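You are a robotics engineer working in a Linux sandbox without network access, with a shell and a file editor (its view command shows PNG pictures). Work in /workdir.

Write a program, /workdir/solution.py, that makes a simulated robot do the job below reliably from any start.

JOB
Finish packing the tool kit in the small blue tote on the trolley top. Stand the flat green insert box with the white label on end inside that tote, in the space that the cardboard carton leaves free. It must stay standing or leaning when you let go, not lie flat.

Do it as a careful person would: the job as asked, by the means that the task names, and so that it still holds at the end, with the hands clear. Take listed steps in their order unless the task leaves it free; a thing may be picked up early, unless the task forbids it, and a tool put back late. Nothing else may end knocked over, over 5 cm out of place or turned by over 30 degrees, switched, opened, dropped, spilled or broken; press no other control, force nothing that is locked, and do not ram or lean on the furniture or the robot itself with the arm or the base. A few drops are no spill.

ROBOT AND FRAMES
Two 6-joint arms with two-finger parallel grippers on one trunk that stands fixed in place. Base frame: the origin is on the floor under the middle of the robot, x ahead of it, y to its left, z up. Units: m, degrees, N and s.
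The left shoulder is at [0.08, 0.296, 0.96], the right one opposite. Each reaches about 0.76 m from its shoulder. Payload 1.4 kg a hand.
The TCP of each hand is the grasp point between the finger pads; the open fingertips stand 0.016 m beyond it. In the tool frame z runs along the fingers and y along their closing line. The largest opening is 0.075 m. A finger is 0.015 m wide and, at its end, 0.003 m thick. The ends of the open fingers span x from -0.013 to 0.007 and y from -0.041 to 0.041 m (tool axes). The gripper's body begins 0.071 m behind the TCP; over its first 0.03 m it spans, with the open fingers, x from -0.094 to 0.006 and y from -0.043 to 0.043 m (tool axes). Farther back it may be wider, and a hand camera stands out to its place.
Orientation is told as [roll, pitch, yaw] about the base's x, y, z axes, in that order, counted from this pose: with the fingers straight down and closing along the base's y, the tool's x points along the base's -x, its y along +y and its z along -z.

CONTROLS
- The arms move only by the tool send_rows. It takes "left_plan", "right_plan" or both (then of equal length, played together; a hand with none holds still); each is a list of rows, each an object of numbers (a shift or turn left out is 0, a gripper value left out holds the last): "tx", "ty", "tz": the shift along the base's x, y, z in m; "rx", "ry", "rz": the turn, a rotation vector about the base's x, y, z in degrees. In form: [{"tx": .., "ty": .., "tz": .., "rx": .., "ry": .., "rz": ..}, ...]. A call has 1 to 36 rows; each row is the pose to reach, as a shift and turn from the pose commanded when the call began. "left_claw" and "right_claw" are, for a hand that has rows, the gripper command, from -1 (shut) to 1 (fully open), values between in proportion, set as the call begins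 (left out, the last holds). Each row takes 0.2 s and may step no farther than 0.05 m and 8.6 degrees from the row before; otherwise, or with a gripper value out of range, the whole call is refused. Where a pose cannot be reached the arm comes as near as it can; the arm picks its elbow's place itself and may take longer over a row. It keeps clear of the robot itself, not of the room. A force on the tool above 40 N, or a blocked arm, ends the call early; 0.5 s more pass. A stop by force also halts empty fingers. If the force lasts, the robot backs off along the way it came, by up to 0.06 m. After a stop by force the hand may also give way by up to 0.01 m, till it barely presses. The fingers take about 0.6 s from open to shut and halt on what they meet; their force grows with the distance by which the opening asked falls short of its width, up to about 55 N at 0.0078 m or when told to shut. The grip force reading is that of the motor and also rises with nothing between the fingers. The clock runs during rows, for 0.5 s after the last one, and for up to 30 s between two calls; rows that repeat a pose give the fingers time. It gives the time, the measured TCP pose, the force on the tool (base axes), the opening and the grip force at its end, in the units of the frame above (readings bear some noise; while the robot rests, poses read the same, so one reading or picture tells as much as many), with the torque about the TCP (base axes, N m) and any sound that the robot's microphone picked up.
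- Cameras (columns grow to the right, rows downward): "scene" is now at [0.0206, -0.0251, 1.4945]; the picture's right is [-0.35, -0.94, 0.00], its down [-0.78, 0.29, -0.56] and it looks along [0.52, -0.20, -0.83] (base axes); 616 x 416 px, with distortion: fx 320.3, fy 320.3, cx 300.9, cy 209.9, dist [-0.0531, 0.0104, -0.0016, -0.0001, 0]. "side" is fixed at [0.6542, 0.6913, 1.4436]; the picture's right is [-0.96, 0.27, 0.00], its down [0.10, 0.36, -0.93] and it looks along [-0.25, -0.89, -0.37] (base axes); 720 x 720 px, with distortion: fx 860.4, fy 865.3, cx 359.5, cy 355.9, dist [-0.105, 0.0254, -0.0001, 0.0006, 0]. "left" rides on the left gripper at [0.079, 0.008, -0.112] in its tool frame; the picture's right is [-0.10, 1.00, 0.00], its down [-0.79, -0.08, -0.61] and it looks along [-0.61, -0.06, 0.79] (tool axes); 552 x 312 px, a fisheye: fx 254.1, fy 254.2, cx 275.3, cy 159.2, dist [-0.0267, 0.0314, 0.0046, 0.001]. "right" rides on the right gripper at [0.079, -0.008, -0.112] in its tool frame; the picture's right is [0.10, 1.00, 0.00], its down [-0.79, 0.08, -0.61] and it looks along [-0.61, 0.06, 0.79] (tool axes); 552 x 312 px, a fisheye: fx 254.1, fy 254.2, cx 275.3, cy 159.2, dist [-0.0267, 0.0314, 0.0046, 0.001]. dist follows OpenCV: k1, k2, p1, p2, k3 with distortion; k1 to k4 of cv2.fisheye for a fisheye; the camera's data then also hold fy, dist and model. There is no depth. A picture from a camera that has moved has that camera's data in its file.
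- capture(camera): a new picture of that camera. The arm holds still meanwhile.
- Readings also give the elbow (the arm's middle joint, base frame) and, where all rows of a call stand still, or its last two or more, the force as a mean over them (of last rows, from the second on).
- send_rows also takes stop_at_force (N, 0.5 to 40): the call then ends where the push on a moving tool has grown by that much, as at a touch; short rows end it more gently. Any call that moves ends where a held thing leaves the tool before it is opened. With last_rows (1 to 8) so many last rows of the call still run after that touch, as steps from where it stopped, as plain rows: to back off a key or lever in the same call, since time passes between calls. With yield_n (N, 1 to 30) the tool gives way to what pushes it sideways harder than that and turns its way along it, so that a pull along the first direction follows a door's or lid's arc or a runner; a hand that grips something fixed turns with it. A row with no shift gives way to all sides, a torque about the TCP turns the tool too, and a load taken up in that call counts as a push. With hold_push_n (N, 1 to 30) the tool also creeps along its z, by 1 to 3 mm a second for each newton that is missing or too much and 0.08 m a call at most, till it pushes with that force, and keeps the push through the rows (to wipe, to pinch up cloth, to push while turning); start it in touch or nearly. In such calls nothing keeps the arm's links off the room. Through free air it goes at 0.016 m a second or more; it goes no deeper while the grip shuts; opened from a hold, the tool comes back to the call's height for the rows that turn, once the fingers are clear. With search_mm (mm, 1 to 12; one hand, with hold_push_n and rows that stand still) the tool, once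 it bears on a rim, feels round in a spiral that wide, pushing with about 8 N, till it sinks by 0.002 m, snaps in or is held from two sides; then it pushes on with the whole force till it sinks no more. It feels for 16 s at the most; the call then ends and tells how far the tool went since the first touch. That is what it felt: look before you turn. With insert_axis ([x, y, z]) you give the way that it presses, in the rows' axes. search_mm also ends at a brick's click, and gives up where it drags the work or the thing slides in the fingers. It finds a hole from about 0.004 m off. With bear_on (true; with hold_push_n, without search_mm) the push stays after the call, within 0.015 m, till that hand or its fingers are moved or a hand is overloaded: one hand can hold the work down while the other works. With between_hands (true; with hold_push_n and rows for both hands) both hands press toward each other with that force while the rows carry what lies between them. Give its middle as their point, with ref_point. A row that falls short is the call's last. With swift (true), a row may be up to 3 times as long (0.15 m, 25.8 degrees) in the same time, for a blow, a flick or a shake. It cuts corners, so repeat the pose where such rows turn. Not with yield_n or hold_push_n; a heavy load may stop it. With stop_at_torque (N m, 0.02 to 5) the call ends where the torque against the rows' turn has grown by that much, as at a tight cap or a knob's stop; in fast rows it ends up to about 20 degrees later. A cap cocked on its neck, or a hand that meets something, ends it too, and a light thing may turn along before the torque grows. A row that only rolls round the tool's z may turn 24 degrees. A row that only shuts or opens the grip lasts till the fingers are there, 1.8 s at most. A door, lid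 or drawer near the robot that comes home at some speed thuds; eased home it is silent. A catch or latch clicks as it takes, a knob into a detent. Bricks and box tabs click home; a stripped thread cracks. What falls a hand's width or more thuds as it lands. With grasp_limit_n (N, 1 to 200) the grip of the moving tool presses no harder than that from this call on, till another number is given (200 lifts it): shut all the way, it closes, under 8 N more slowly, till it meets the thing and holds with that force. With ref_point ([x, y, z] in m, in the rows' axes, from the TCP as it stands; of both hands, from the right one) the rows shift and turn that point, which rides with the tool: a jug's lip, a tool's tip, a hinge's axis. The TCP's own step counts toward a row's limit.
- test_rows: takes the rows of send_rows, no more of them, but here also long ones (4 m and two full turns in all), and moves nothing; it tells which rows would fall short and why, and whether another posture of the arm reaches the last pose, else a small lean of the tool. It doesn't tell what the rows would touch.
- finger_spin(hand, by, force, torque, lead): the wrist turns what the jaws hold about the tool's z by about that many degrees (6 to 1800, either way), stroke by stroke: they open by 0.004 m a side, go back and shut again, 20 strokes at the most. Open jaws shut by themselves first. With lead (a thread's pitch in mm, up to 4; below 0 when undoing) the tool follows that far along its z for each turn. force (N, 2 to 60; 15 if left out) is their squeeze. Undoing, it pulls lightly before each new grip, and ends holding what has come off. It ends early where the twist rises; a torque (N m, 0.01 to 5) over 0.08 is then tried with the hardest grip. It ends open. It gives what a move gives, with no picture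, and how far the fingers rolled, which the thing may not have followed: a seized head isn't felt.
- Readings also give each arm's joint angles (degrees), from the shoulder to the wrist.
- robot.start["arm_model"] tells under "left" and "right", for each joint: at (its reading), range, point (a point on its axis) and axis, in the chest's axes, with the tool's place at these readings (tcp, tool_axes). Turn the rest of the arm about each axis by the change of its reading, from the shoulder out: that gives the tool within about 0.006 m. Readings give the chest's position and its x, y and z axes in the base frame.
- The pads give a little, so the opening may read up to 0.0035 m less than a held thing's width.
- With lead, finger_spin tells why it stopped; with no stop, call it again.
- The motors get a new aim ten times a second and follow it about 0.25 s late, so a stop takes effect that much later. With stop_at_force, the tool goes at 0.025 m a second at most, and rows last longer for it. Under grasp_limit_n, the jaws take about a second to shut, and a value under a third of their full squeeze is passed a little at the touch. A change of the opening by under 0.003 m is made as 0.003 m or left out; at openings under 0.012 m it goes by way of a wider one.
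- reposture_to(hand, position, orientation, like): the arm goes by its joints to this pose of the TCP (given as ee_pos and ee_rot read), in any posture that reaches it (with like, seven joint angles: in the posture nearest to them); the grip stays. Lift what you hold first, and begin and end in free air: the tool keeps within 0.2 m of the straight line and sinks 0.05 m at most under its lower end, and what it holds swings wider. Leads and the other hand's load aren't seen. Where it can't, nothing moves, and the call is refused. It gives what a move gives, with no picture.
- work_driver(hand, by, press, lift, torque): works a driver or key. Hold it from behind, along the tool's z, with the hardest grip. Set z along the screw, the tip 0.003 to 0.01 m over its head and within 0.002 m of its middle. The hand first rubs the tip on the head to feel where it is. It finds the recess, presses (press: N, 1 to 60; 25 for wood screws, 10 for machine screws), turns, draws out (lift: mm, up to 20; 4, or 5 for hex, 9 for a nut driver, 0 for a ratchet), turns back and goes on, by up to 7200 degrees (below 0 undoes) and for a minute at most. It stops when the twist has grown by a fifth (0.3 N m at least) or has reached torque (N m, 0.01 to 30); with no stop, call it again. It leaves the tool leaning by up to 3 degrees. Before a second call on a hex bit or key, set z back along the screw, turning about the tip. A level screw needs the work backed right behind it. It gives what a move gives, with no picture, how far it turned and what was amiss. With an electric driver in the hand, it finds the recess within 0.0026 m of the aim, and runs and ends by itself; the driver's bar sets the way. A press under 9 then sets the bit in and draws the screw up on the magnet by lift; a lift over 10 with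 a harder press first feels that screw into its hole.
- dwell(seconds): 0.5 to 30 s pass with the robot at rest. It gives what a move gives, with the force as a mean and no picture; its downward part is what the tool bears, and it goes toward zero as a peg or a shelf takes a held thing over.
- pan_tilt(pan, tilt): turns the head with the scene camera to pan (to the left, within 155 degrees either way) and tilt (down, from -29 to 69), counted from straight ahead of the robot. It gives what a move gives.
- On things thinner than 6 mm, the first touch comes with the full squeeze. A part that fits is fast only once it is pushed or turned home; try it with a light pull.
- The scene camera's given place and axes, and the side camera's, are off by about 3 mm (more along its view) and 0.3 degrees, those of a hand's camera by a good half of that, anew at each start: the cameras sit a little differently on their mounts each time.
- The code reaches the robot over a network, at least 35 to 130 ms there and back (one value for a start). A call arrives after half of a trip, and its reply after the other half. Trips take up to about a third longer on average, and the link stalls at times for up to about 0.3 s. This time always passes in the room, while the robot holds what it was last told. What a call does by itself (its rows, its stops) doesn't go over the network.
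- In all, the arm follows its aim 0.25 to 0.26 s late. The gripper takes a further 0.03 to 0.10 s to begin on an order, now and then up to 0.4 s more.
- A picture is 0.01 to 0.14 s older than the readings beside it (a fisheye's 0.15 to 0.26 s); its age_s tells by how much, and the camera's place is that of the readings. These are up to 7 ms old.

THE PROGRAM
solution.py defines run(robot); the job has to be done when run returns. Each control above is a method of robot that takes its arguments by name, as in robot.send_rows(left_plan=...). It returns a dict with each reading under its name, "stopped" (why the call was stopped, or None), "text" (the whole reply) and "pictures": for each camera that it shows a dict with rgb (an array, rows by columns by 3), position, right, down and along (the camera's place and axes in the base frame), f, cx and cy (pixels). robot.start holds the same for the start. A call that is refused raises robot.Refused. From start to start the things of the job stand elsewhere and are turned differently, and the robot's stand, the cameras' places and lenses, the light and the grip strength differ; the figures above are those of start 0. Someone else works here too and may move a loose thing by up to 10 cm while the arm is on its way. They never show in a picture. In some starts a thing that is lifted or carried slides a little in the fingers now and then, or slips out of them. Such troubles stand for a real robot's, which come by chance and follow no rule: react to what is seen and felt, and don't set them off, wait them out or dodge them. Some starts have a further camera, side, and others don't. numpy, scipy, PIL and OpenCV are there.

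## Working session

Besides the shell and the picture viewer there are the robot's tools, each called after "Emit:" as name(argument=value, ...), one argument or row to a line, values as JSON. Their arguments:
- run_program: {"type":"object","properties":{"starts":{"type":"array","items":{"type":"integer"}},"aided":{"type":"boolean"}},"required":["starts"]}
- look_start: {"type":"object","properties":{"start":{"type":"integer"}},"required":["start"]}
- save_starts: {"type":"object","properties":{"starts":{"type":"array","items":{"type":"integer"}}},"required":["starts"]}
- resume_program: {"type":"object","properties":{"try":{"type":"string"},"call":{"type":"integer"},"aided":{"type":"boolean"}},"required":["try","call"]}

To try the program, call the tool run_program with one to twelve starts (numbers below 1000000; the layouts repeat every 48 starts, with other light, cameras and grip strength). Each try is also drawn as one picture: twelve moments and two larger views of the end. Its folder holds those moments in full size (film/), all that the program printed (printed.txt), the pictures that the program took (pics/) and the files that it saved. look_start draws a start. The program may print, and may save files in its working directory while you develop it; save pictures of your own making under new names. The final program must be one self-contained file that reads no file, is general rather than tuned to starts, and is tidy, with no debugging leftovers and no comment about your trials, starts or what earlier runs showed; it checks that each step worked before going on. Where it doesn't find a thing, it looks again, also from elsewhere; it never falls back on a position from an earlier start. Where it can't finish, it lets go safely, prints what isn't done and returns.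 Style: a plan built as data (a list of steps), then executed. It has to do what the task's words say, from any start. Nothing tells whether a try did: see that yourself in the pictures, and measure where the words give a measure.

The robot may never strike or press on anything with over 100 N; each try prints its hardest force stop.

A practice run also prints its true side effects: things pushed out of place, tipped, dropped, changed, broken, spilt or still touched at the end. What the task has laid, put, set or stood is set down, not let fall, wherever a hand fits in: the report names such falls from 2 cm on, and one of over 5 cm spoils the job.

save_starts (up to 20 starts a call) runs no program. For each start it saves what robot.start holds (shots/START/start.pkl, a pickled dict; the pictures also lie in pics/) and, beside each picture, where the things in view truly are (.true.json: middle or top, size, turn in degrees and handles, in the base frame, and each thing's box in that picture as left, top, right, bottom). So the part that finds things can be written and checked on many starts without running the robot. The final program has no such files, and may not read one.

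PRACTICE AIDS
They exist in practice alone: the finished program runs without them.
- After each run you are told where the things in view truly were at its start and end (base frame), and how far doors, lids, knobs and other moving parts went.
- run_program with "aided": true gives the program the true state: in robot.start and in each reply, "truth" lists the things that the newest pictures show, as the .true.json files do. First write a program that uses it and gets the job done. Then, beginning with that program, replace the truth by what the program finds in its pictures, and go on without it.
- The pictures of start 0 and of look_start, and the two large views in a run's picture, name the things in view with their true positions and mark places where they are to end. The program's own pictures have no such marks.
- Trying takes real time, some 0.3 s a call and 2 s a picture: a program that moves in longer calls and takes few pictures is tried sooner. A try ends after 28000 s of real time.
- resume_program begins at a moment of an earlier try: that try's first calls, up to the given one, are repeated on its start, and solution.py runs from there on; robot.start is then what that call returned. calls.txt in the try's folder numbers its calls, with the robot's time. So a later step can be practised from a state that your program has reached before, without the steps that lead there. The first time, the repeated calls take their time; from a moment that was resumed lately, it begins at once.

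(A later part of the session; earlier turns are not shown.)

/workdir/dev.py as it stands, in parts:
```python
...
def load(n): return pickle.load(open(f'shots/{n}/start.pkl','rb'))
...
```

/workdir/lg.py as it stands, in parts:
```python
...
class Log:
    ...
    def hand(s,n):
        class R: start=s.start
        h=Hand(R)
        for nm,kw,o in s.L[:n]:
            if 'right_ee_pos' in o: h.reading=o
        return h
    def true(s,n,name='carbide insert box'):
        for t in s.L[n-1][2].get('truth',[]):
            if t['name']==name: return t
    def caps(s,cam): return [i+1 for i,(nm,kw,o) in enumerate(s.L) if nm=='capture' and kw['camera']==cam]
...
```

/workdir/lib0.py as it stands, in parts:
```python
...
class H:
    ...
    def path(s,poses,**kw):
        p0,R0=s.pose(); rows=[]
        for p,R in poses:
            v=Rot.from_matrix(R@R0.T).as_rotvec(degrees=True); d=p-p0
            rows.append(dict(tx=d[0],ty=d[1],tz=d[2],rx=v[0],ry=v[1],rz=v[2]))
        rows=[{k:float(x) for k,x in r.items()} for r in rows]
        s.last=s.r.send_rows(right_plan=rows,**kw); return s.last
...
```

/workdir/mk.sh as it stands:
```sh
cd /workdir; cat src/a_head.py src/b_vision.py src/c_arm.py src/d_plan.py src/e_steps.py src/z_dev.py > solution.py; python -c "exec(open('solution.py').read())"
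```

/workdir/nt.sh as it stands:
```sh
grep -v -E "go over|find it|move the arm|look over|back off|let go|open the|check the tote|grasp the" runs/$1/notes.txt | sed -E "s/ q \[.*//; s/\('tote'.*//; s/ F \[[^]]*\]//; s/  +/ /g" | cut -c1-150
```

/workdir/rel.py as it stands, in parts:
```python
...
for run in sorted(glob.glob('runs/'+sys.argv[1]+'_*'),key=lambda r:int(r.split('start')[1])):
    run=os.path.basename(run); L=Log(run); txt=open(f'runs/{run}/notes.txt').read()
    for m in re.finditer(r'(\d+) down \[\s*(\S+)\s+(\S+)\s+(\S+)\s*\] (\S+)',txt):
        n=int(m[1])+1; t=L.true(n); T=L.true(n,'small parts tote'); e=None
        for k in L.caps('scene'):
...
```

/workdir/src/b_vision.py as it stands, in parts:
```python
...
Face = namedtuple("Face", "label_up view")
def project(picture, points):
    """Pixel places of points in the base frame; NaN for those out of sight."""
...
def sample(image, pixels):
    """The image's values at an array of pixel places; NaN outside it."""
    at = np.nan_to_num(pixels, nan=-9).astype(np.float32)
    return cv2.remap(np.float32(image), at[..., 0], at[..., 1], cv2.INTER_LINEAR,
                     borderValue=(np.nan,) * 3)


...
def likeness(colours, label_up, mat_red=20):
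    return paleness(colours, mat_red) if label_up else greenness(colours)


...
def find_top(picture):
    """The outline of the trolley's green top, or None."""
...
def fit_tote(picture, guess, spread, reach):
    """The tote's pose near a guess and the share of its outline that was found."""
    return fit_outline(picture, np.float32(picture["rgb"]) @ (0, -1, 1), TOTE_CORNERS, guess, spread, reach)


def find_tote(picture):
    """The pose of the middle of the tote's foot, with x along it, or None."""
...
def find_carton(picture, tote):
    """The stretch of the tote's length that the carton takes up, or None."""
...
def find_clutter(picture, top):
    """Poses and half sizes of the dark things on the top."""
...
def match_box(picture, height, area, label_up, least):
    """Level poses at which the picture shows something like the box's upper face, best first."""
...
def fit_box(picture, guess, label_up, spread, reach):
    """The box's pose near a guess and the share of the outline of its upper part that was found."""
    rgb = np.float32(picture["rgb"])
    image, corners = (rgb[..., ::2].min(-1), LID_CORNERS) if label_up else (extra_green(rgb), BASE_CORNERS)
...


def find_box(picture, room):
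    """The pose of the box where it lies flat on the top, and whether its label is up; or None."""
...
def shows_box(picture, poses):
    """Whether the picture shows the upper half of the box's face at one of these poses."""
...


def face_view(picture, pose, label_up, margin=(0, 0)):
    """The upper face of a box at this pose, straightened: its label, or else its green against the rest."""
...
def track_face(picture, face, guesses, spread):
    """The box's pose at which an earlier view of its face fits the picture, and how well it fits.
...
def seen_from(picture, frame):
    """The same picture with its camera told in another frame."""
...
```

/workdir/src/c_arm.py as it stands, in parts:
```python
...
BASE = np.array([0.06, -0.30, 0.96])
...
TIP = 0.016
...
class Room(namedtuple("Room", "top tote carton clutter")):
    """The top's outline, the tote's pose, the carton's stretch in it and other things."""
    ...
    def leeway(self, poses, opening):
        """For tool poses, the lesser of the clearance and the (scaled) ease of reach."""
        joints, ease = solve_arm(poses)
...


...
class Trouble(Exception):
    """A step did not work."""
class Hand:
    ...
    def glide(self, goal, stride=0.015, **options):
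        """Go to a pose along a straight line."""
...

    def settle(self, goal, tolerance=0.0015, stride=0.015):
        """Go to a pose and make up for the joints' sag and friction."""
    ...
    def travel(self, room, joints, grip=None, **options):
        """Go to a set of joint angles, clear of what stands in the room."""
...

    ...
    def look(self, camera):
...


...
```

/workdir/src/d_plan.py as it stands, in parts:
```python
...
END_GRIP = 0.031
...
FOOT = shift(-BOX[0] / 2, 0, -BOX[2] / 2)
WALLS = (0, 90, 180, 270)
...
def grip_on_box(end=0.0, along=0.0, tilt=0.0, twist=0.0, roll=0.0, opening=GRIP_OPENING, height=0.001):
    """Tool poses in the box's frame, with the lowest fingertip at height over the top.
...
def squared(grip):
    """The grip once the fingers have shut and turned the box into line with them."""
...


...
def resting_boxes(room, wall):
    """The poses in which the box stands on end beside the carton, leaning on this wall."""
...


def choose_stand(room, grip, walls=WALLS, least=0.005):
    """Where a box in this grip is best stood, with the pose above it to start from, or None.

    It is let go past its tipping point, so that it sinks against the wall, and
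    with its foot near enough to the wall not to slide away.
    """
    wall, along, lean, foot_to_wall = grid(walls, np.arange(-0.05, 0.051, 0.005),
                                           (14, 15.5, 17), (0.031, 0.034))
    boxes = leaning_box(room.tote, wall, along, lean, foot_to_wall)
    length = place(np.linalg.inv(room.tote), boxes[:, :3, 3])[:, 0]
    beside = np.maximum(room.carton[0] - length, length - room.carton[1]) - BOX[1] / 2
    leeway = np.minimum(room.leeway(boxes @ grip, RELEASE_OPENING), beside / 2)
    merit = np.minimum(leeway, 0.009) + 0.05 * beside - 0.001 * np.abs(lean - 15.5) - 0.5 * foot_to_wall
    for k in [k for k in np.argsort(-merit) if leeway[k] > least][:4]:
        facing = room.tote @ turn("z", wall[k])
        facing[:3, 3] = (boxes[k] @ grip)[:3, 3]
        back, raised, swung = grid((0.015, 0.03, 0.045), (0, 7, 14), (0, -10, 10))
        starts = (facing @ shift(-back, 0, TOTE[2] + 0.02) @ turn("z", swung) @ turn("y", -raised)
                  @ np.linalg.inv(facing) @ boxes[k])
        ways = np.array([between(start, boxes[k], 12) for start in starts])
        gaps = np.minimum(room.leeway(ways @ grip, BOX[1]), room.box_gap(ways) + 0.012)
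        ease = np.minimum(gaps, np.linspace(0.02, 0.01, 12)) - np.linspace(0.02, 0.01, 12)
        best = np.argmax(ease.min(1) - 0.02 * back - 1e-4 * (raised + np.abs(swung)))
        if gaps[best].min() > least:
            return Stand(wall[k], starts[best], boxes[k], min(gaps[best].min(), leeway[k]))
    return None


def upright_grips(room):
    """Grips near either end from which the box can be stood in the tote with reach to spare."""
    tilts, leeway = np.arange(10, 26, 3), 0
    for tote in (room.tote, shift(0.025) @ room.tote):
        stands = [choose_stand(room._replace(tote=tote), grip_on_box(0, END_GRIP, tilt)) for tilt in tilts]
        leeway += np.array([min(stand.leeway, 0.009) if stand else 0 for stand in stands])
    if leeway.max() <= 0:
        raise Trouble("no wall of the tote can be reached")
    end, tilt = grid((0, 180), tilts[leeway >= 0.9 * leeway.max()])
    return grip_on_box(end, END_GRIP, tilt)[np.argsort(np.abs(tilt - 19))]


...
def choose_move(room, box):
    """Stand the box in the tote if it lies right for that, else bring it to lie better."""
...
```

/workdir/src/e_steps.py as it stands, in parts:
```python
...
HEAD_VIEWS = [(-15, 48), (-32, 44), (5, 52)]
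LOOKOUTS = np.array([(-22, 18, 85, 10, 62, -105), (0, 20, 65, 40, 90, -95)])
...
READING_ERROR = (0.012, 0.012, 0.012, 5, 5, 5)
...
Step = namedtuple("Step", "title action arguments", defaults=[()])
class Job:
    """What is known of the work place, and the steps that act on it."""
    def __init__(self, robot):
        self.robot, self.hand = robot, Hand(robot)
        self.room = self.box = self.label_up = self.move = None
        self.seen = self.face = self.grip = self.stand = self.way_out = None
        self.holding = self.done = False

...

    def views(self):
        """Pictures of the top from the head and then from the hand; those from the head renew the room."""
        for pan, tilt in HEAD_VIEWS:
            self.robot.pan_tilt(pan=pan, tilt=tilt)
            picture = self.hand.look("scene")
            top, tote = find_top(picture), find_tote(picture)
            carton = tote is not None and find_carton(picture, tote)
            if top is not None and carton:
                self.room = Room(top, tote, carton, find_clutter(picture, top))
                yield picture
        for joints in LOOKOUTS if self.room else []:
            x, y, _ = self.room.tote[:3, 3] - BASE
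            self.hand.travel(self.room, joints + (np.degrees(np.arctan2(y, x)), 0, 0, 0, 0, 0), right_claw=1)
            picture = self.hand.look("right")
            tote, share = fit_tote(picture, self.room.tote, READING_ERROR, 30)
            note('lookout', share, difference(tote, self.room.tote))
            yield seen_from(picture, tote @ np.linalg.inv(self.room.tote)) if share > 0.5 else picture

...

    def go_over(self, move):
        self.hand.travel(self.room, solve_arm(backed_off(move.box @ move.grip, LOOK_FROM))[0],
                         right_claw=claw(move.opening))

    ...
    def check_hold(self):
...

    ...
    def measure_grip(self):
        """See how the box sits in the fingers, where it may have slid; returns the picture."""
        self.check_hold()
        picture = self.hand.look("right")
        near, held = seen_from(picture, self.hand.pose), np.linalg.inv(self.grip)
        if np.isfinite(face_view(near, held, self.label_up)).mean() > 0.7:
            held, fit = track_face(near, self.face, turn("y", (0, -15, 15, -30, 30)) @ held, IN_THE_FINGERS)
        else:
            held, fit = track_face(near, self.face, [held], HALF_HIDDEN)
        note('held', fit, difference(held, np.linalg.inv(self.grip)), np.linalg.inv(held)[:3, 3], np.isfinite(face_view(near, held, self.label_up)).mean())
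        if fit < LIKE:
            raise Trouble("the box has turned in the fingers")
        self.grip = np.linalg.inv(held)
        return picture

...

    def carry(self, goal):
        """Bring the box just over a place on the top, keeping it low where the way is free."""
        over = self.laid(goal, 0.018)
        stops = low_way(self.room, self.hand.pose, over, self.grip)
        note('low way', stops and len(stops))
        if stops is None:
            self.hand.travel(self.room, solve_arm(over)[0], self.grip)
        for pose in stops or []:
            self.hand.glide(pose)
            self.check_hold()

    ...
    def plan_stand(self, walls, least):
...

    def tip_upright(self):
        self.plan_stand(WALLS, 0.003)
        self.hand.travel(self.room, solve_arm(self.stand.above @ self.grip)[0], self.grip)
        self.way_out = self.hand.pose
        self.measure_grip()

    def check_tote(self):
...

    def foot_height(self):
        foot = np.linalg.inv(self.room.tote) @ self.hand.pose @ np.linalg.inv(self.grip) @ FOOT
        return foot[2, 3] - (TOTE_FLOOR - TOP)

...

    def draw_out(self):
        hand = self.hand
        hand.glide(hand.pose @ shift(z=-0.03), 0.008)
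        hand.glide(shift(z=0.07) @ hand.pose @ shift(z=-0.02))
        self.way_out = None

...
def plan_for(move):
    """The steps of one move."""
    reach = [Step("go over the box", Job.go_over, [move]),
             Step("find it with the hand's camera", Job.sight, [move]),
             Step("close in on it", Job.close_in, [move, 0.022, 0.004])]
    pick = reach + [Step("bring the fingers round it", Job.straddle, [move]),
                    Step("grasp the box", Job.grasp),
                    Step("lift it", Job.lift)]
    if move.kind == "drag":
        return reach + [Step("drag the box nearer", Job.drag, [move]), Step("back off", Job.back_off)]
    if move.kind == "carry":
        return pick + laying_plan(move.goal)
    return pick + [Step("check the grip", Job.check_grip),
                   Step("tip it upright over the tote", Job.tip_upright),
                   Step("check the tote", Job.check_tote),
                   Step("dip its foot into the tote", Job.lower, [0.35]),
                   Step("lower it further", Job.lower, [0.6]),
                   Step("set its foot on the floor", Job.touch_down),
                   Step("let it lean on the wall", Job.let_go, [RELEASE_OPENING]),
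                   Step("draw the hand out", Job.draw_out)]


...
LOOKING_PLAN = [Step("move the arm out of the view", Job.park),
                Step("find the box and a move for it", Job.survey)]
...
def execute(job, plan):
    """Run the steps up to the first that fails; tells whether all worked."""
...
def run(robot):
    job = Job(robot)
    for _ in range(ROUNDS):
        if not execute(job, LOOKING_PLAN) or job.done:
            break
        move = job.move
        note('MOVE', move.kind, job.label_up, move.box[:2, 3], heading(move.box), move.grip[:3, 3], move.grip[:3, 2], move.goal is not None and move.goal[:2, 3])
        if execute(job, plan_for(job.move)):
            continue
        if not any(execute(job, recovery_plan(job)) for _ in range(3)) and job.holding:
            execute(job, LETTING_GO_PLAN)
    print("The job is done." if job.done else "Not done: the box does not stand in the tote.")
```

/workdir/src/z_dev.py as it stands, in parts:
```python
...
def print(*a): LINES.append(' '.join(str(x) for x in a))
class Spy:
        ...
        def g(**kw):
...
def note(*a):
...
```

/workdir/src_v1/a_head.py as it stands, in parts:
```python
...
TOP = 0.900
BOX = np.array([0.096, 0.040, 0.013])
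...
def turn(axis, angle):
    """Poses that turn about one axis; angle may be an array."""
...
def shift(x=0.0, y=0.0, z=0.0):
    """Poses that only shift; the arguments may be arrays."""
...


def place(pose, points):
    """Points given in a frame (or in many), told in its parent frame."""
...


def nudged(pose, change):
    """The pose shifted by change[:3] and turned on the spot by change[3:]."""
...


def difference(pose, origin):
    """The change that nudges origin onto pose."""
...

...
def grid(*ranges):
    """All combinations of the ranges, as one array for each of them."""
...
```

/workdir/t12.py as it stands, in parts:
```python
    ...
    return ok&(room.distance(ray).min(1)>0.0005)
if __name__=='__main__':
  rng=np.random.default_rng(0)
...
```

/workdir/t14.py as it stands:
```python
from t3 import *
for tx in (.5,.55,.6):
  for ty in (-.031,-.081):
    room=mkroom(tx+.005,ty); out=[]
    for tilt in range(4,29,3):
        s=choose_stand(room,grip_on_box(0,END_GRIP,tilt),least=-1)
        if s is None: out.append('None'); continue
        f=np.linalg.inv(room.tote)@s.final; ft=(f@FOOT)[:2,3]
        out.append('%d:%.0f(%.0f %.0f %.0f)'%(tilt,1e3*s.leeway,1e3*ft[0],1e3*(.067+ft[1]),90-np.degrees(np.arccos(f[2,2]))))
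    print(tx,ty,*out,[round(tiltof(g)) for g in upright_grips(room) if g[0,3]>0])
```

```bash
cd /workdir && cat > t18.py <<'EOF'
# replay of the in-hand chain for the last stand move of each run
from lg import *
import re,glob,os
S=(0.02,0.02,0.008,4,4,10); AG=(0.006,0.006,0.006,1.5,1.5,3)
def cases(pats):
    out=[]
    for pat in pats:
      for run in sorted(glob.glob('runs/'+pat+'_*'),key=lambda r:int(r.split('start')[1])):
        run=os.path.basename(run); txt=open(f'runs/{run}/notes.txt').read()
        if ' down [' not in txt: continue
        txt=txt[:txt.rindex(' down [')+20]; txt=txt[txt.rindex('MOVE stand')-6:]
        up='True' in txt.split('\n')[0]
        ev=[(int(a),b) for a,b in re.findall(r'^\s+(\d+) (sight|miss|held|tote|down)',txt,re.M)]
        L=Log(run); n0=int(txt.split()[0]) if txt.split()[0].isdigit() else int(txt.split()[1])
        pic=L.pic(n0); tote=find_tote(pic)
        m=re.search(r'MOVE stand \w+ \[\s*(\S+)\s+(\S+?)\s*\] (\S+)',txt); b=shift(float(m[1]),float(m[2]),TOP+BOX[2]/2)@turn('z',float(m[3]))
        c=dict(run=run,up=up,tote=tote,box=b,pics={n:(L.pic(n),L.hand(n).pose,L.true(n)) for n,k in ev if k!='down'},ev=ev)
        nd=ev[-1][0]; c['down']=(L.hand(nd).pose,L.true(nd+1) if L.L[nd][0]=='capture' else None,L.true(n0,'small parts tote'))
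        p=c['pics'][ev[0][0]][0]; x,y,z=b[:3,3]
        gs=[b]+[g if g[:3,0]@b[:3,0]>0 else g@turn('z',180) for g in match_box(p,TOP,(x-.1,x+.1,y-.1,y+.1),up,.4)]
        seen,sh=max((fit_box(p,g,up,S,10) for g in gs),key=lambda f:f[1]-0.01*np.linalg.norm(difference(f[0],b)[3:5]))
        c['face']=Face(up,face_view(p,seen,up)); c['seen0']=seen
        for n,k in ev:
            if k=='miss':
                seen,_=track_face(c['pics'][n][0],c['face'],[seen],AG); c['grip']=np.linalg.inv(seen)@c['pics'][n][1]
        c['seen']=seen
        out.append(c)
    return out
if __name__=='__main__':
    C=cases(['012','013','014','015','016'])
    for c in C: c['face']=tuple(c['face'])
    pickle.dump(C,open('cases.pkl','wb')); print(len(C))
EOF
time python t18.py
cat > t19.py <<'EOF'
from lg import *
C=pickle.load(open('cases.pkl','rb'))
IF=(0.012,0.002,0.008,2,15,4); HH=(0.012, 0.002, 0.004, 0.05, 0.05, 0.05); RE=(0.012, 0.012, 0.012, 5, 5, 5)
def truelean(t):
    # lean toward +x of the upper end
    a=np.radians(t['yaw']); l=90-t['tilt']; return l*abs(np.cos(a))
def lean(b): return np.degrees(np.arcsin(b[0,0]))
def chain(c,variant):
    face=Face(*c['face']); held=np.linalg.inv(squared(c['grip'])); tote=c['tote']; rows=[]; first=True
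    for n,k in c['ev']:
        if k not in('held','tote'): continue
        p,h,t=c['pics'][n]
        if k=='tote':
            T,f=fit_tote(p,tote,RE,45)
            if f>.6: tote=T
            continue
        near=seen_from(p,h); old=held
        held,face,fit,vis=variant(near,held,face,first); first=False
        rows.append((n,difference(held,old)[4],fit,vis))
    h,t,T=c['down']; b=c['tote']@np.linalg.inv(tote)@h@held
    foot=(np.linalg.inv(c['tote'])@b@FOOT)[:3,3]
    if t is None: return None
    tl=abs(90-t['tilt']); tf=T['centre'][0]+.067-(t['centre'][0]-.048*np.sin(np.radians(tl))+.0065)
    return rows,lean(b)-tl*abs(np.cos(np.radians(t['yaw']))),1e3*(.067-abs(foot[1])-tf),1e3*(foot[2]-.005-(t['foot_top_z'][0]-.905)),difference(tote,c['tote'])[4]
def base(near,held,face,first):
    vis=np.isfinite(face_view(near,held,face.label_up)).mean()
    if vis>.7: held,fit=track_face(near,face,turn('y',(0,-15,15,-30,30))@held,IF)
    else: held,fit=track_face(near,face,[held],HH)
    return held,face,fit,vis
def retempl(near,held,face,first):
    held,face,fit,vis=base(near,held,face,first)
    if first: face=Face(face.label_up,face_view(near,held,face.label_up))
    return held,face,fit,vis
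def run(variant,show=True):
    E=[]
    for c in C:
        r=chain(c,variant)
        if r is None: continue
        E.append(r[1:4])
        if show: print(c['run'].ljust(12),'lean %+.1f foot %+.1f z %+.1f tote pitch %+.1f |'%r[1:],' '.join('%+.1f(%.2f,%.2f)'%x[1:] for x in r[0]))
    E=np.array(E); print(variant.__name__,'mean',E.mean(0),'sd',E.std(0),'min',E.min(0),'max',E.max(0))
if __name__=='__main__':
    run(globals()[sys.argv[1]],len(sys.argv)>2)
EOF
(python t19.py base 1 > o1.txt &  python t19.py retempl 1 > o2.txt; wait); cat o1.txt o2.txt
```

```text
32
013_start0   lean +2.4 foot +4.7 z -2.7 tote pitch -2.7 | -0.7(0.98,0.99) +2.6(0.95,0.97) -1.2(0.94,0.99) +0.4(0.93,0.85)
013_start1   lean -0.3 foot -0.4 z -0.8 tote pitch -1.1 | +0.9(0.95,0.99) +0.6(0.95,0.99) -0.4(0.95,0.99) -0.9(0.96,0.98)
013_start4   lean +2.4 foot +2.1 z -1.5 tote pitch -0.8 | -0.0(0.98,1.00) +0.9(0.96,0.99) -0.5(0.96,0.99) +0.5(0.95,0.99)
013_start5   lean +2.9 foot +3.6 z -0.2 tote pitch -2.9 | -0.8(0.98,1.00) +0.6(0.97,1.00) +0.5(0.96,1.00) +0.1(0.96,1.00)
013_start7   lean -0.2 foot -1.9 z +1.2 tote pitch +1.5 | +1.0(0.96,0.99) -4.2(0.96,0.96) -0.3(0.96,0.98) -0.8(0.97,0.95)
013_start10  lean +42.8 foot +31.9 z +51.1 tote pitch +0.8 | -14.8(0.74,0.90) +18.7(0.17,0.89) +10.6(0.17,1.00) +27.0(0.23,0.83)
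013_start11  lean +1.1 foot -1.3 z +0.5 tote pitch +2.5 | -0.0(0.98,0.99) +1.0(0.95,0.97) -0.6(0.95,0.97) -0.3(0.95,0.96)
014_start2   lean +1.3 foot -1.5 z +1.2 tote pitch +2.3 | +0.6(0.96,0.98) -0.3(0.95,0.98) +0.0(0.93,0.97) +0.0(0.91,0.61)
014_start3   lean +0.3 foot -0.3 z -0.4 tote pitch +0.6 | +1.0(0.95,0.99) +0.8(0.95,0.95) -0.5(0.94,0.98) +0.1(0.94,0.97)
014_start6   lean +1.6 foot +0.3 z -1.1 tote pitch -1.3 | -0.8(0.99,0.99) +2.0(0.96,0.98) -0.2(0.95,0.98) -0.3(0.94,0.98)
014_start8   lean +0.5 foot -2.7 z +2.3 tote pitch +3.1 | +0.7(0.98,0.96) +1.6(0.95,0.94) -1.0(0.95,0.95) -0.4(0.96,0.95)
014_start9   lean +3.0 foot +5.0 z -2.3 tote pitch -3.3 | +3.1(0.99,1.00) -0.5(0.96,1.00) +1.9(0.94,1.00) -0.7(0.95,0.84)
014_start12  lean +0.6 foot +1.0 z +0.2 tote pitch -0.0 | -0.4(0.98,0.98) -0.2(0.95,0.99) +0.2(0.95,1.00) -0.6(0.96,0.99)
014_start13  lean +1.7 foot +2.1 z -1.3 tote pitch -1.3 | +3.9(0.99,1.00) +1.8(0.95,1.00) -1.6(0.96,0.97) +0.2(0.96,0.99)
014_start14  lean +2.2 foot +2.6 z -0.8 tote pitch -2.6 | -0.6(0.96,1.00) +1.0(0.95,0.97) -0.1(0.96,0.99) +0.4(0.95,0.99)
014_start15  lean -0.1 foot +0.5 z -1.9 tote pitch -2.1 | +0.0(0.96,1.00) -4.1(0.94,0.99) +0.9(0.92,0.98) -1.1(0.93,0.98)
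014_start16  lean +1.0 foot +0.6 z +0.2 tote pitch +0.1 | -0.4(0.98,0.99) +1.2(0.95,0.96) -0.4(0.94,0.97) -0.9(0.96,0.98)
014_start17  lean +0.9 foot +1.1 z +0.7 tote pitch +0.8 | +0.8(0.95,0.98) +1.0(0.95,0.96) +1.5(0.95,0.98) -2.2(0.95,0.97)
014_start19  lean +2.2 foot +2.5 z -0.4 tote pitch -0.9 | +0.7(0.95,1.00) +1.9(0.94,0.98) +0.9(0.92,0.98) -0.3(0.93,0.98)
015_start6   lean -5.1 foot -2.4 z -3.3 tote pitch -1.2 | +2.2(0.94,0.90) -3.8(0.78,0.89) +0.2(0.75,0.91) -2.5(0.85,0.86)
016_start48  lean +1.4 foot +1.0 z -0.6 tote pitch -2.5 | +0.9(0.98,0.98) -0.5(0.96,0.96) -0.4(0.97,0.91) +0.4(0.96,0.90)
016_start49  lean -0.4 foot +1.1 z -1.2 tote pitch -1.1 | +0.9(0.96,1.00) -0.6(0.95,0.99) -0.2(0.94,1.00) +0.0(0.95,1.00)
016_start50  lean +8.5 foot +9.2 z +2.5 tote pitch +2.6 | +1.5(0.97,0.98) -3.3(0.96,0.98) +1.3(0.95,0.95) +5.6(0.92,0.73)
016_start51  lean +0.9 foot +0.3 z +0.1 tote pitch +0.6 | +2.2(0.95,1.00) +0.2(0.96,1.00) +0.1(0.96,1.00) -0.3(0.96,1.00)
016_start52  lean +1.6 foot +2.9 z -1.6 tote pitch -0.8 | +4.6(0.98,1.00) +1.2(0.95,1.00) -0.4(0.96,1.00) +0.0(0.95,1.00)
016_start53  lean +0.6 foot +1.0 z -1.5 tote pitch -3.0 | -1.1(0.98,0.98) +0.7(0.96,0.97) +0.3(0.96,0.97) -0.6(0.97,0.98)
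016_start54  lean +4.5 foot +1.7 z +0.1 tote pitch -1.1 | +0.6(0.96,1.00) -3.2(0.94,0.96) -1.9(0.96,0.98) +1.3(0.95,0.99)
016_start55  lean +2.0 foot +4.1 z +0.9 tote pitch +1.5 | -0.6(0.96,0.96) +1.2(0.95,0.97) -0.1(0.95,0.97) +0.7(0.95,0.72)
016_start56  lean +2.5 foot +0.9 z +1.3 tote pitch +2.6 | +0.0(0.99,0.99) +0.4(0.96,0.99) +0.2(0.96,0.97) +0.2(0.96,0.98)
016_start57  lean +3.5 foot +3.7 z -2.1 tote pitch -3.2 | +2.4(0.98,1.00) +2.8(0.95,0.98) -0.8(0.95,0.99) -0.1(0.95,0.98)
016_start58  lean +2.5 foot +1.0 z +0.8 tote pitch +0.7 | +0.9(0.96,0.97) +0.4(0.95,0.95) -0.4(0.95,0.97) -0.4(0.95,0.96)
016_start59  lean -0.2 foot -2.9 z +1.4 tote pitch +3.0 | -1.0(0.98,1.00) -2.4(0.96,0.99) -1.0(0.96,0.89) +0.5(0.96,0.91)
base mean [2.7676 2.2322 1.2728] sd [7.4706 5.8662 9.0594] min [-5.1349 -2.8909 -3.2895] max [42.7513 31.8737 51.1176]
013_start0   lean +1.7 foot +4.3 z -2.6 tote pitch -2.7 | -0.7(0.98,0.99) +2.0(0.97,0.97) -1.4(0.97,0.99) +0.5(0.96,0.86)
013_start1   lean -0.2 foot -0.4 z -0.9 tote pitch -1.1 | +0.9(0.95,0.99) +0.1(0.97,0.99) -0.4(0.97,0.99) -0.2(0.97,0.98)
013_start4   lean +2.0 foot +1.9 z -1.4 tote pitch -0.8 | -0.0(0.98,1.00) +0.3(0.98,0.99) -0.1(0.98,0.99) +0.3(0.97,0.99)
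013_start5   lean +2.4 foot +3.4 z -0.1 tote pitch -2.9 | -0.8(0.98,1.00) +1.0(0.99,1.00) +0.5(0.98,1.00) -0.7(0.98,1.00)
013_start7   lean +1.1 foot -0.9 z +1.1 tote pitch +1.5 | +1.0(0.96,0.99) -3.5(0.97,0.96) -0.6(0.98,0.98) +0.1(0.98,0.95)
013_start10  lean -51.5 foot -62.3 z +22.3 tote pitch +0.8 | -14.8(0.74,0.90) +2.1(0.09,0.89) -13.8(0.18,1.00) -27.3(0.13,1.00)
013_start11  lean +1.3 foot -1.0 z +0.5 tote pitch +2.5 | -0.0(0.98,0.99) +1.3(0.98,0.97) -1.0(0.98,0.96) +0.0(0.98,0.96)
014_start2   lean +2.0 foot -1.2 z +1.3 tote pitch +2.3 | +0.6(0.96,0.98) -0.1(0.97,0.98) +0.5(0.96,0.97) +0.0(0.94,0.61)
014_start3   lean +0.6 foot +0.0 z -0.4 tote pitch +0.6 | +1.0(0.95,0.99) +0.1(0.99,0.95) +0.0(0.99,0.98) +0.5(0.99,0.97)
014_start6   lean +0.7 foot -0.1 z -1.0 tote pitch -1.3 | -0.8(0.99,0.99) +2.0(0.98,0.98) -1.0(0.97,0.98) -0.3(0.96,0.98)
014_start8   lean +1.2 foot -2.0 z +2.3 tote pitch +3.1 | +0.7(0.98,0.96) +1.0(0.97,0.94) -0.2(0.98,0.95) +0.1(0.98,0.94)
014_start9   lean +1.6 foot +3.9 z -2.3 tote pitch -3.3 | +3.1(0.99,1.00) -1.4(0.98,1.00) +1.2(0.96,1.00) -0.4(0.97,0.84)
014_start12  lean +0.7 foot +1.0 z +0.1 tote pitch -0.0 | -0.4(0.98,0.98) -0.1(0.97,0.99) +0.6(0.97,0.99) -1.0(0.98,0.99)
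014_start13  lean +1.5 foot +1.9 z -1.3 tote pitch -1.3 | +3.9(0.99,1.00) +0.5(0.98,1.00) -0.5(0.98,0.97) +0.2(0.98,0.99)
014_start14  lean +1.6 foot +2.2 z -0.8 tote pitch -2.6 | -0.6(0.96,1.00) +0.3(0.97,0.97) +0.4(0.97,0.99) -0.0(0.96,0.99)
014_start15  lean -0.4 foot +0.6 z -1.8 tote pitch -2.1 | +0.0(0.96,1.00) -4.1(0.97,0.99) +0.0(0.96,0.98) -0.4(0.97,0.98)
014_start16  lean +1.0 foot +0.6 z +0.2 tote pitch +0.1 | -0.4(0.98,0.99) +0.6(0.97,0.96) -0.5(0.97,0.97) -0.2(0.98,0.98)
014_start17  lean +0.3 foot +0.5 z +0.7 tote pitch +0.8 | +0.8(0.95,0.98) +1.2(0.96,0.96) +0.9(0.96,0.98) -2.4(0.97,0.97)
014_start19  lean +0.2 foot +0.9 z -0.4 tote pitch -0.9 | +0.7(0.95,1.00) +1.8(0.98,0.98) -1.6(0.98,0.98) +0.3(0.97,0.99)
015_start6   lean -8.3 foot -4.1 z -3.9 tote pitch -1.2 | +2.2(0.94,0.90) -4.6(0.80,0.89) -0.9(0.79,0.91) -3.9(0.84,0.87)
016_start48  lean +1.0 foot +0.9 z -0.6 tote pitch -2.5 | +0.9(0.98,0.98) -0.9(0.97,0.96) +0.1(0.98,0.92) -0.1(0.98,0.90)
016_start49  lean +0.4 foot +1.6 z -1.2 tote pitch -1.1 | +0.9(0.96,1.00) +0.2(0.97,0.99) -0.3(0.96,1.00) +0.2(0.97,1.00)
016_start50  lean +2.5 foot +3.0 z +2.6 tote pitch +2.6 | +1.5(0.97,0.98) -2.4(0.98,0.98) +0.6(0.97,0.94) -0.5(0.97,0.73)
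016_start51  lean +0.1 foot -0.6 z +0.0 tote pitch +0.6 | +2.2(0.95,1.00) -0.4(0.97,1.00) +0.5(0.97,1.00) -0.9(0.97,1.00)
016_start52  lean +1.2 foot +2.3 z -1.7 tote pitch -0.8 | +4.6(0.98,1.00) +0.6(0.97,1.00) -0.3(0.98,1.00) +0.1(0.97,1.00)
016_start53  lean +0.8 foot +1.3 z -1.4 tote pitch -3.0 | -1.1(0.98,0.98) +0.8(0.98,0.97) +0.1(0.98,0.97) -0.4(0.98,0.97)
016_start54  lean +3.8 foot +1.4 z +0.2 tote pitch -1.1 | +0.6(0.96,1.00) -4.9(0.98,0.96) -0.2(0.99,0.98) +0.4(0.99,0.98)
016_start55  lean +0.5 foot +1.9 z +0.8 tote pitch +1.5 | -0.6(0.96,0.96) +1.4(0.96,0.97) -0.5(0.96,0.97) -0.6(0.97,0.72)
016_start56  lean +2.2 foot +0.6 z +1.3 tote pitch +2.6 | +0.0(0.99,0.99) +0.5(0.98,0.99) -0.4(0.97,0.97) +0.3(0.97,0.98)
016_start57  lean +2.3 foot +2.7 z -2.2 tote pitch -3.2 | +2.4(0.98,1.00) +2.1(0.97,0.98) -1.2(0.97,0.99) -0.2(0.97,0.99)
016_start58  lean +2.7 foot +1.6 z +1.0 tote pitch +0.7 | +0.9(0.96,0.97) +0.1(0.99,0.95) -0.2(0.98,0.96) +0.1(0.98,0.96)
016_start59  lean -0.8 foot -3.3 z +1.3 tote pitch +3.0 | -1.0(0.98,1.00) -3.1(0.99,0.99) +0.1(0.99,0.89) -0.4(0.99,0.90)
retempl mean [-0.7389 -1.1619  0.3693] sd [ 9.3107 11.1437  4.1955] min [-51.4674 -62.339   -3.9147] max [ 3.7608  4.2516 22.3119]
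real	0m15.803s
user	0m15.387s
sys	0m0.624s
```

```bash
cd /workdir && sh nt.sh 016_start59 | head -64 | cut -c1-140; echo; sh nt.sh 016_start58 | head -8
```

```text
 [3 scene] ('box', [0.528, -0.18, 0.906], -178.0, 0, [0.9, 0.913]) 
3 find the box and a move for it: t 3.2 [0.2809, -0.3223, 1.1866] [-0.2, -48.6, -5.6] w 0.075 0.1
 3 MOVE drag True [ 0.5327 -0.1779] 2.386 [-0.0047 -0.0081 0.0276] [ 0.2939 0.509 -0.809 ] [ 0.5174 -0.2149]
 [5 right] ('box', [0.483, -0.211, 0.906], -177.0, 0, [0.9, 0.913]) 
 5 sight 0.953 [-0.0069 -0.0025 -0.0071 -0.9402 2.2051 0.1539]
 [8 right] ('box', [0.446, -0.236, 0.906], -176.0, 0, [0.9, 0.913]) 
 8 miss 0.067 [ 0.0021 -0.0064 0.0245] [-0.0129 -0.0012 -0.0112 -0.6722 3.0867 0.6948]
Trouble: could not close in on it: the box is not where it was
14 find the box and a move for it: t 18.3 [0.28, -0.3231, 1.1953] [-1.9, -49.5, -3.8] w 0.0137 0.0
 14 MOVE carry True [ 0.4513 -0.2347] 3.895 [-0.0028 0. 0.0115] [ 0.1736 0. -0.9848] [ 0.42 -0.245]
 16 sight 0.969 [-0.0068 -0.0046 -0.0068 -0.9981 4.5344 1.0137]
 18 miss 0.951 [-0.0133 0.0033 0.0156] [-0.0033 -0.0061 -0.0044 -0.9227 4.2068 0.8989]
18 close in on it: t 25.9 [0.4338, -0.2382, 0.9302] [-1.0, -5.2, 4.6] w 0.0616 0.1
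 24 miss 0.959 [-0.0005 0.0013 0.0005] [-0.0032 -0.0069 -0.0032 -0.7738 4.1874 0.718 ]
24 bring the fingers round it: t 30.3 [0.4456, -0.2404, 0.9154] [-0.2, -5.8, 5.0] w 0.0614 0.1
27 lift it: t 36.2 [0.4471, -0.2408, 0.929] [-0.8, -5.3, 4.5] w 0.0396 17.5
 27 low way 1
28 carry the box to a free place: t 39.9 [0.4218, -0.249, 0.9319] [1.1, -10.1, 74.2] w 0.0396 17.5
30 set it down: t 42.1 [0.4164, -0.2472, 0.9161] [0.4, -10.3, 75.0] w 0.0396 17.6
 [35 scene] ('box', [0.416, -0.246, 0.906], -106.0, 0, [0.9, 0.913]) 
35 find the box and a move for it: t 49.2 [0.2813, -0.3219, 1.189] [-1.0, -48.6, -5.2] w 0.0616 0.0
 35 MOVE stand True [ 0.4198 -0.2436] -105.302 [ 0.0362 -0. 0.0126] [-0.3256 0. -0.9455] False
 37 sight 1.0 [-0.0061 0.0013 -0.0033 0.8866 2.2407 0.017 ]
 39 miss 0.987 [-0.0079 -0.0013 0.0212] [-0.0051 0.0012 -0.0031 1.2297 2.2897 0.1599]
39 close in on it: t 58.0 [0.4074, -0.2701, 0.9369] [-3.0, 19.3, -106.6] w 0.0616 0.1
 41 miss 0.987 [-0.0004 -0.0002 -0.0012] [-0.0039 0.0008 -0.0012 1.2748 2.1937 0.2545]
41 bring the fingers round it: t 59.1 [0.4068, -0.2775, 0.9163] [-2.4, 19.4, -106.1] w 0.0616 0.1
 STOP 44 stopped in row 2 (right hand): the held thing left the tool; the commanded pose is now the measured one
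Trouble: could not lift it: stopped in row 2 (right hand): the held thing left the tool; the commanded pose is now the measured one
 [45 scene] ('box', [0.414, -0.247, 0.906], -106.0, 0, [0.9, 0.913]) 
51 find the box and a move for it: t 73.2 [0.2811, -0.3217, 1.1872] [1.1, -47.7, -6.6] w 0.0538 0.0
 51 MOVE stand True [ 0.4195 -0.245 ] -104.995 [ 0.0362 -0. 0.0126] [-0.3256 0. -0.9455] False
 53 sight 1.0 [-0.0092 0.0026 -0.0032 1.6589 1.6801 -0.6054]
 55 miss 0.988 [-0.0089 -0.0015 0.0175] [-0.0073 0.0017 -0.0017 1.936 1.673 -0.5828]
55 close in on it: t 82.1 [0.4045, -0.27, 0.9343] [-2.7, 19.7, -107.2] w 0.0617 0.1
 57 miss 0.988 [ 0.0003 -0.0005 0.0003] [-0.0063 0.0014 -0.0015 1.9565 1.4921 -0.6065]
57 bring the fingers round it: t 83.3 [0.4033, -0.2791, 0.9169] [-2.3, 20.5, -106.7] w 0.0617 0.0
60 lift it: t 89.0 [0.4029, -0.2791, 0.937] [-2.5, 20.8, -106.3] w 0.0372 16.1
 [61 right] ('box', [0.411, -0.246, 0.912], -106.0, 6, [0.9, 0.923]) 
 61 held 0.981 [-0.005 -0.0014 0.0134 -0.4793 -6.5225 -0.5237] [0.0391 0.0015 0.0228] 1.0
Trouble: could not check the grip: the box has slid to the fingertips
63 rise out of the tote: t 89.0 [0.4029, -0.2791, 0.937] [-2.5, 20.8, -106.3] w 0.0372 16.1
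 63 low way 1
64 carry the box to a free place: t 91.2 [0.4104, -0.2833, 0.9498] [-0.3, 25.1, -105.6] w 0.0372 16.2
67 set it down: t 94.2 [0.4123, -0.2831, 0.9282] [-0.2, 26.0, -105.4] w 0.0372 15.7
 [72 scene] ('box', [0.421, -0.249, 0.906], -106.0, 0, [0.9, 0.913]) 
72 find the box and a move for it: t 102.5 [0.2805, -0.3222, 1.1868] [1.4, -47.7, -6.7] w 0.0622 0.0
 72 MOVE stand True [ 0.4275 -0.247 ] -104.762 [ 0.0362 -0. 0.0126] [-0.3256 0. -0.9455] False
 74 sight 1.0 [-0.0094 0.0021 -0.0035 1.8667 0.5941 -0.2092]
 76 miss 0.986 [-0.0083 -0.0012 0.0193] [-0.0075 0.0016 -0.0022 2.2278 0.4584 -0.1442]
76 close in on it: t 111.3 [0.412, -0.2732, 0.9352] [-1.5, 20.7, -106.0] w 0.0622 0.0
 81 miss 0.987 [-0.0013 -0.0009 0.0011] [-0.0064 0.0008 -0.0022 1.9575 0.4775 -0.1944]
81 bring the fingers round it: t 114.8 [0.4112, -0.2803, 0.9168] [-0.8, 21.4, -105.0] w 0.0622 0.0
84 lift it: t 120.2 [0.4105, -0.283, 0.9347] [-1.5, 20.4, -105.3] w 0.0398 16.6
 [85 right] ('box', [0.42, -0.251, 0.923], -107.0, 1, [0.916, 0.931]) 
 85 held 0.979 [ 0.0013 -0.0002 -0.0004 -0.1958 -0.8651 1.666 ] [0.0364 0.0012 0.0123] 0.988
85 check the grip: t 120.2 [0.4105, -0.283, 0.9347] [-1.5, 20.4, -105.3] w 0.0398 16.6
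 85 stand 270.0 0.008 [ 0.045 -0.036] 74.5
 [87 right] ('box', [0.499, 0.027, 1.077], 2.0, 86, [1.029, 1.125]) 
 87 held 0.959 [ 0.0074 -0.0011 0.0066 -0.1736 -2.3779 -1.6861] [0.0462 0.0015 0.0139] 0.895
87 tip it upright over the tote: t 127.4 [0.4976, 0.018, 1.1165] [-3.2, -59.1, 5.3] w 0.0396 17.9
 88 check tote 0.588 [ 0.0002 0.0008 -0. 0.0004 -0.0002 -0.0247] (np.float64(-0.093), np.float64(-0.016999999999999932), np.float64(-0.095),
 88 stand 270.0 0.009 [ 0.05 -0.036] 76.0
 [91 right] ('box', [0.535, 0.036, 1.038], -57.0, 89, [0.99, 1.087]) 

 [4 scene] ('box', [0.46, -0.315, 0.906], -62.0, 0, [0.9, 0.913]) 
4 find the box and a move for it: t 4.4 [0.2771, -0.3217, 1.1839] [0.2, -47.9, -6.2] w 0.075 0.0
 4 MOVE stand True [ 0.4602 -0.307 ] 119.245 [0.0362 0. 0.0126] [-0.3256 0. -0.9455] False
 [6 right] ('box', [0.472, -0.366, 0.906], -61.0, 0, [0.9, 0.913]) 
 6 sight 1.0 [ 0.0041 -0.0081 -0.0024 -0.1902 0.4656 3.1591]
 [8 right] ('box', [0.476, -0.384, 0.906], -61.0, 0, [0.9, 0.913]) 
 8 miss 0.174 [ 0.0126 -0.0012 0.0171] [ 0.0151 -0.0272 0.0008 -0.0357 0.4098 2.5927]
Trouble: could not close in on it: the box is not where it was
```

```bash
cd /workdir && python - <<'EOF'
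s=open('src/d_plan.py').read()
s=s.replace("(14, 15.5, 17), (0.031, 0.034))","(15, 16.5, 18), (0.032, 0.035))").replace("np.abs(lean - 15.5)","np.abs(lean - 16.5)")
open('src/d_plan.py','w').write(s)
s=open('src/e_steps.py').read()
old=s[s.index('    def views(self):'):s.index('    def go_over')]
new='''    def head_views(self):
        """Pictures of the top from the head, each of which renews the room."""
        for pan, tilt in HEAD_VIEWS:
            self.robot.pan_tilt(pan=pan, tilt=tilt)
            picture = self.hand.look("scene")
            top, tote = find_top(picture), find_tote(picture)
            carton = tote is not None and find_carton(picture, tote)
            if top is not None and carton:
                self.room = Room(top, tote, carton, find_clutter(picture, top))
                yield picture

    def hand_views(self):
        """Pictures from the hand of what the tote hides from the head."""
        for joints in LOOKOUTS if self.room else []:
            x, y, _ = self.room.tote[:3, 3] - BASE
            self.hand.travel(self.room, joints + (np.degrees(np.arctan2(y, x)), 0, 0, 0, 0, 0), right_claw=1)
            picture = self.hand.look("right")
            tote, share = fit_tote(picture, self.room.tote, READING_ERROR, 30)
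            note('lookout', share, difference(tote, self.room.tote))
            yield seen_from(picture, tote @ np.linalg.inv(self.room.tote)) if share > 0.5 else picture

    def choose_from(self, picture):
        """Choose the next move if the picture shows the box on the top; tells whether it does."""
        found = find_box(picture, self.room)
        if found:
            box, self.label_up = found
            self.move = choose_move(self.room, box)
        return bool(found)

    def survey(self):
        for picture in self.head_views():
            self.done = self.stand is not None and shows_box(picture, resting_boxes(self.room, self.stand.wall))
            if self.done or self.choose_from(picture):
                return
        if not any(self.choose_from(picture) for picture in self.hand_views()):
            raise Trouble("the box is not to be seen on the top")

'''
s=s.replace(old,new)
s=s.replace("self.room = self.box = self.label_up = self.move = None","self.room = self.label_up = self.move = None")
old=s[s.index("        self.grip = np.linalg.inv(held)\n        return picture"):s.index('    def carry(self')]
new='''        slid = difference(held, np.linalg.inv(self.grip))
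        if self.label_up or np.linalg.norm(slid[:3]) > 0.006 or np.linalg.norm(slid[3:]) > 7:
            self.grip = np.linalg.inv(held)
        return picture

    def check_grip(self):
        """Make sure that the fingers still have a good hold, and remember how that looks."""
        near = seen_from(self.measure_grip(), self.hand.pose)
        self.face = Face(self.label_up, face_view(near, np.linalg.inv(self.grip), self.label_up))
        along, _, up = (self.grip @ shift(z=TIP))[:3, 3]
        if up > 0.002 or along > BOX[0] / 2 - 0.003:
            raise Trouble("the box has slid to the fingertips")

'''
s=s.replace(old,new)
s=s.replace('''        self.way_out = self.hand.pose
        self.measure_grip()
''','''        self.way_out = self.hand.pose
''')
s=s.replace('''                   Step("check the tote", Job.check_tote),''','''                   Step("check the grip again", Job.check_grip),
                   Step("check the tote", Job.check_tote),''')
old=s[s.index('    def foot_height(self):'):s.index('    def draw_out')]
new='''    def foot_miss(self):
        """How far the box's foot is shifted and turned from its place in the tote."""
        return difference(self.hand.pose @ np.linalg.inv(self.grip) @ FOOT, self.stand.final @ FOOT)

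    def touch_down(self):
        """Set the foot on the floor; where it strays on the way down, aim off by that much and do it again."""
        self.plan_stand([self.stand.wall], 0)
        foot, grip = self.stand.final @ FOOT, np.linalg.inv(FOOT) @ self.grip
        for _ in range(3):
            self.hand.settle(shift(z=0.008) @ foot @ grip, 0.003, 0.01)
            self.hand.glide(shift(z=-0.002) @ foot @ grip, 0.005)
            if self.foot_miss()[2] > 0.004:
                self.hand.glide(shift(z=-self.foot_miss()[2]) @ self.hand.pose, 0.005)
            self.check_hold()
            miss = self.foot_miss()
            note('foot miss', miss)
            if np.linalg.norm(miss[:3]) < 0.007 and np.linalg.norm(miss[3:]) < 3:
                break
            foot = nudged(foot, miss * (-0.7, -0.7, 0, -0.7, -0.7, -0.7))
        if np.linalg.norm(miss[:3]) > 0.012 or np.linalg.norm(miss[3:]) > 5:
            raise Trouble("the foot does not get to its place")
        b = np.linalg.inv(self.room.tote) @ self.hand.pose @ np.linalg.inv(self.grip)
        note('down', (b @ FOOT)[:3, 3], np.degrees(np.arccos(b[2, 2])))
        self.hand.look("right")

'''
s=s.replace(old,new)
s=s.replace("if not execute(job, LOOKING_PLAN) or job.done:","if not any(execute(job, LOOKING_PLAN) for _ in range(2)) or job.done:")
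open('src/e_steps.py','w').write(s)
EOF
sh mk.sh; python t14.py; python - <<'EOF'
import sys; sys.path.insert(0,'/workdir')
from lg import *
import glob,os
# how the standing check scores on head pictures with the box up / not up
for run in sorted(glob.glob('runs/01[456]_*')+glob.glob('runs/007_*')):
    run=os.path.basename(run)
    try: L=Log(run)
    except Exception: continue
    for n in L.caps('scene')[-1:]:
        t=L.true(n); p=L.pic(n); tote=find_tote(p)
        if tote is None: continue
        c=find_carton(p,tote)
        if c is None: continue
        room=Room(find_top(p),tote,c,[]); w=[w for w in WALLS if (tote@turn('z',w))[0,0]>.7][0]
        poses=resting_boxes(room,w)
        x, y = grid(np.linspace(0, 0.042, 12), np.linspace(-0.013, 0.013, 7))
        col = sample(p["rgb"], project(p, place(poses, np.c_[x, y, 0 * x + BOX[2] / 2])))
        print(run,t and t['tilt'],['%.2f'%likeness(col,u).mean(-1).max() for u in (True,False)],end=' | ')
EOF
```

```text
0.5 -0.031 4:-1(45 35 16) 7:3(45 35 16) 10:5(40 35 16) 13:9(40 35 16) 16:8(45 32 16) 19:8(45 32 16) 22:8(45 32 16) 25:8(45 32 16) 28:7(65 87 16) [19, 22, 25, 13]
0.5 -0.081 4:-1(45 35 16) 7:3(45 35 16) 10:5(40 35 16) 13:9(40 35 16) 16:8(45 32 16) 19:8(45 32 16) 22:8(45 32 16) 25:8(45 32 16) 28:8(65 77 16) [19, 22, 25, 13]
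0.55 -0.031 4:-6(65 42 16) 7:3(45 35 16) 10:5(40 35 16) 13:9(40 35 16) 16:8(45 32 16) 19:8(45 32 16) 22:8(30 32 16) 25:7(25 32 15) 28:-2(65 117 15) [19, 16, 13]
0.55 -0.081 4:-6(65 37 16) 7:3(45 35 16) 10:5(40 35 16) 13:9(40 35 16) 16:8(45 32 16) 19:8(45 32 16) 22:8(45 32 16) 25:8(45 32 16) 28:8(30 32 16) [19, 22, 25, 13]
0.6 -0.031 4:-6(65 92 16) 7:3(45 35 16) 10:5(40 35 16) 13:9(25 35 16) 16:7(20 32 15) 19:2(10 32 15) 22:-3(-0 32 15) 25:-8(-10 32 15) 28:-13(-20 32 15) [10]
0.6 -0.081 4:-6(65 87 16) 7:3(45 35 16) 10:5(40 35 16) 13:9(40 35 16) 16:8(45 32 16) 19:10(40 32 15) 22:7(20 32 15) 25:2(10 32 15) 28:-4(-0 32 15) [16, 13]
007_start0 180 ['0.00', '0.00'] | 007_start10 180 ['0.00', '0.00'] | 007_start11 180 ['0.00', '0.00'] | 014_start12 73 ['1.00', '0.00'] | 014_start13 74 ['1.00', '0.00'] | 014_start14 76 ['1.00', '0.00'] | 014_start15 75 ['1.00', '0.00'] | 014_start16 74 ['1.00', '0.00'] | 014_start17 75 ['1.00', '0.00'] | 014_start19 75 ['1.00', '0.00'] | 014_start2 72 ['1.00', '0.00'] | 014_start3 73 ['1.00', '0.00'] | 014_start6 74 ['1.00', '0.00'] | 014_start8 75 ['1.00', '0.00'] | 014_start9 76 ['1.00', '0.00'] | 015_start6 110 ['0.00', '1.00'] | 016_start48 72 ['1.00', '0.00'] | 016_start49 73 ['1.00', '0.00'] | 016_start50 180 ['0.00', '0.00'] | 016_start51 74 ['1.00', '0.00'] | 016_start52 75 ['1.00', '0.00'] | 016_start53 74 ['1.00', '0.00'] | 016_start54 76 ['1.00', '0.00'] | 016_start55 77 ['1.00', '0.00'] | 016_start56 74 ['1.00', '0.00'] | 016_start57 76 ['1.00', '0.00'] | 016_start58 74 ['1.00', '0.00'] | 016_start59 71 ['1.00', '0.00'] | 
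```

```bash
cd /workdir && python - <<'EOF'
s=open('src/d_plan.py').read()
old=s[s.index('    for tote in (room.tote, shift(0.025) @ room.tote):'):s.index('    if leeway.max() <= 0:')]
new='''    for farther, weight in ((0, 2), (0.018, 1)):
        there = room._replace(tote=shift(farther) @ room.tote)
        stands = [choose_stand(there, grip_on_box(0, END_GRIP, tilt), least=0.002) for tilt in tilts]
        leeway += weight * np.array([min(stand.leeway, 0.008) if stand else 0 for stand in stands])
'''
s=s.replace(old,new)
open('src/d_plan.py','w').write(s)
EOF
sh mk.sh; python t14.py | sed 's/4:.*\[/[/'
```

```text
0.5 -0.031 [19, 22, 16, 13, 25]
0.5 -0.081 [19, 22, 16, 13, 25]
0.55 -0.031 [19, 22, 16, 13]
0.55 -0.081 [19, 22, 16, 13, 25]
0.6 -0.031 [13]
0.6 -0.081 [19, 16, 13]
```

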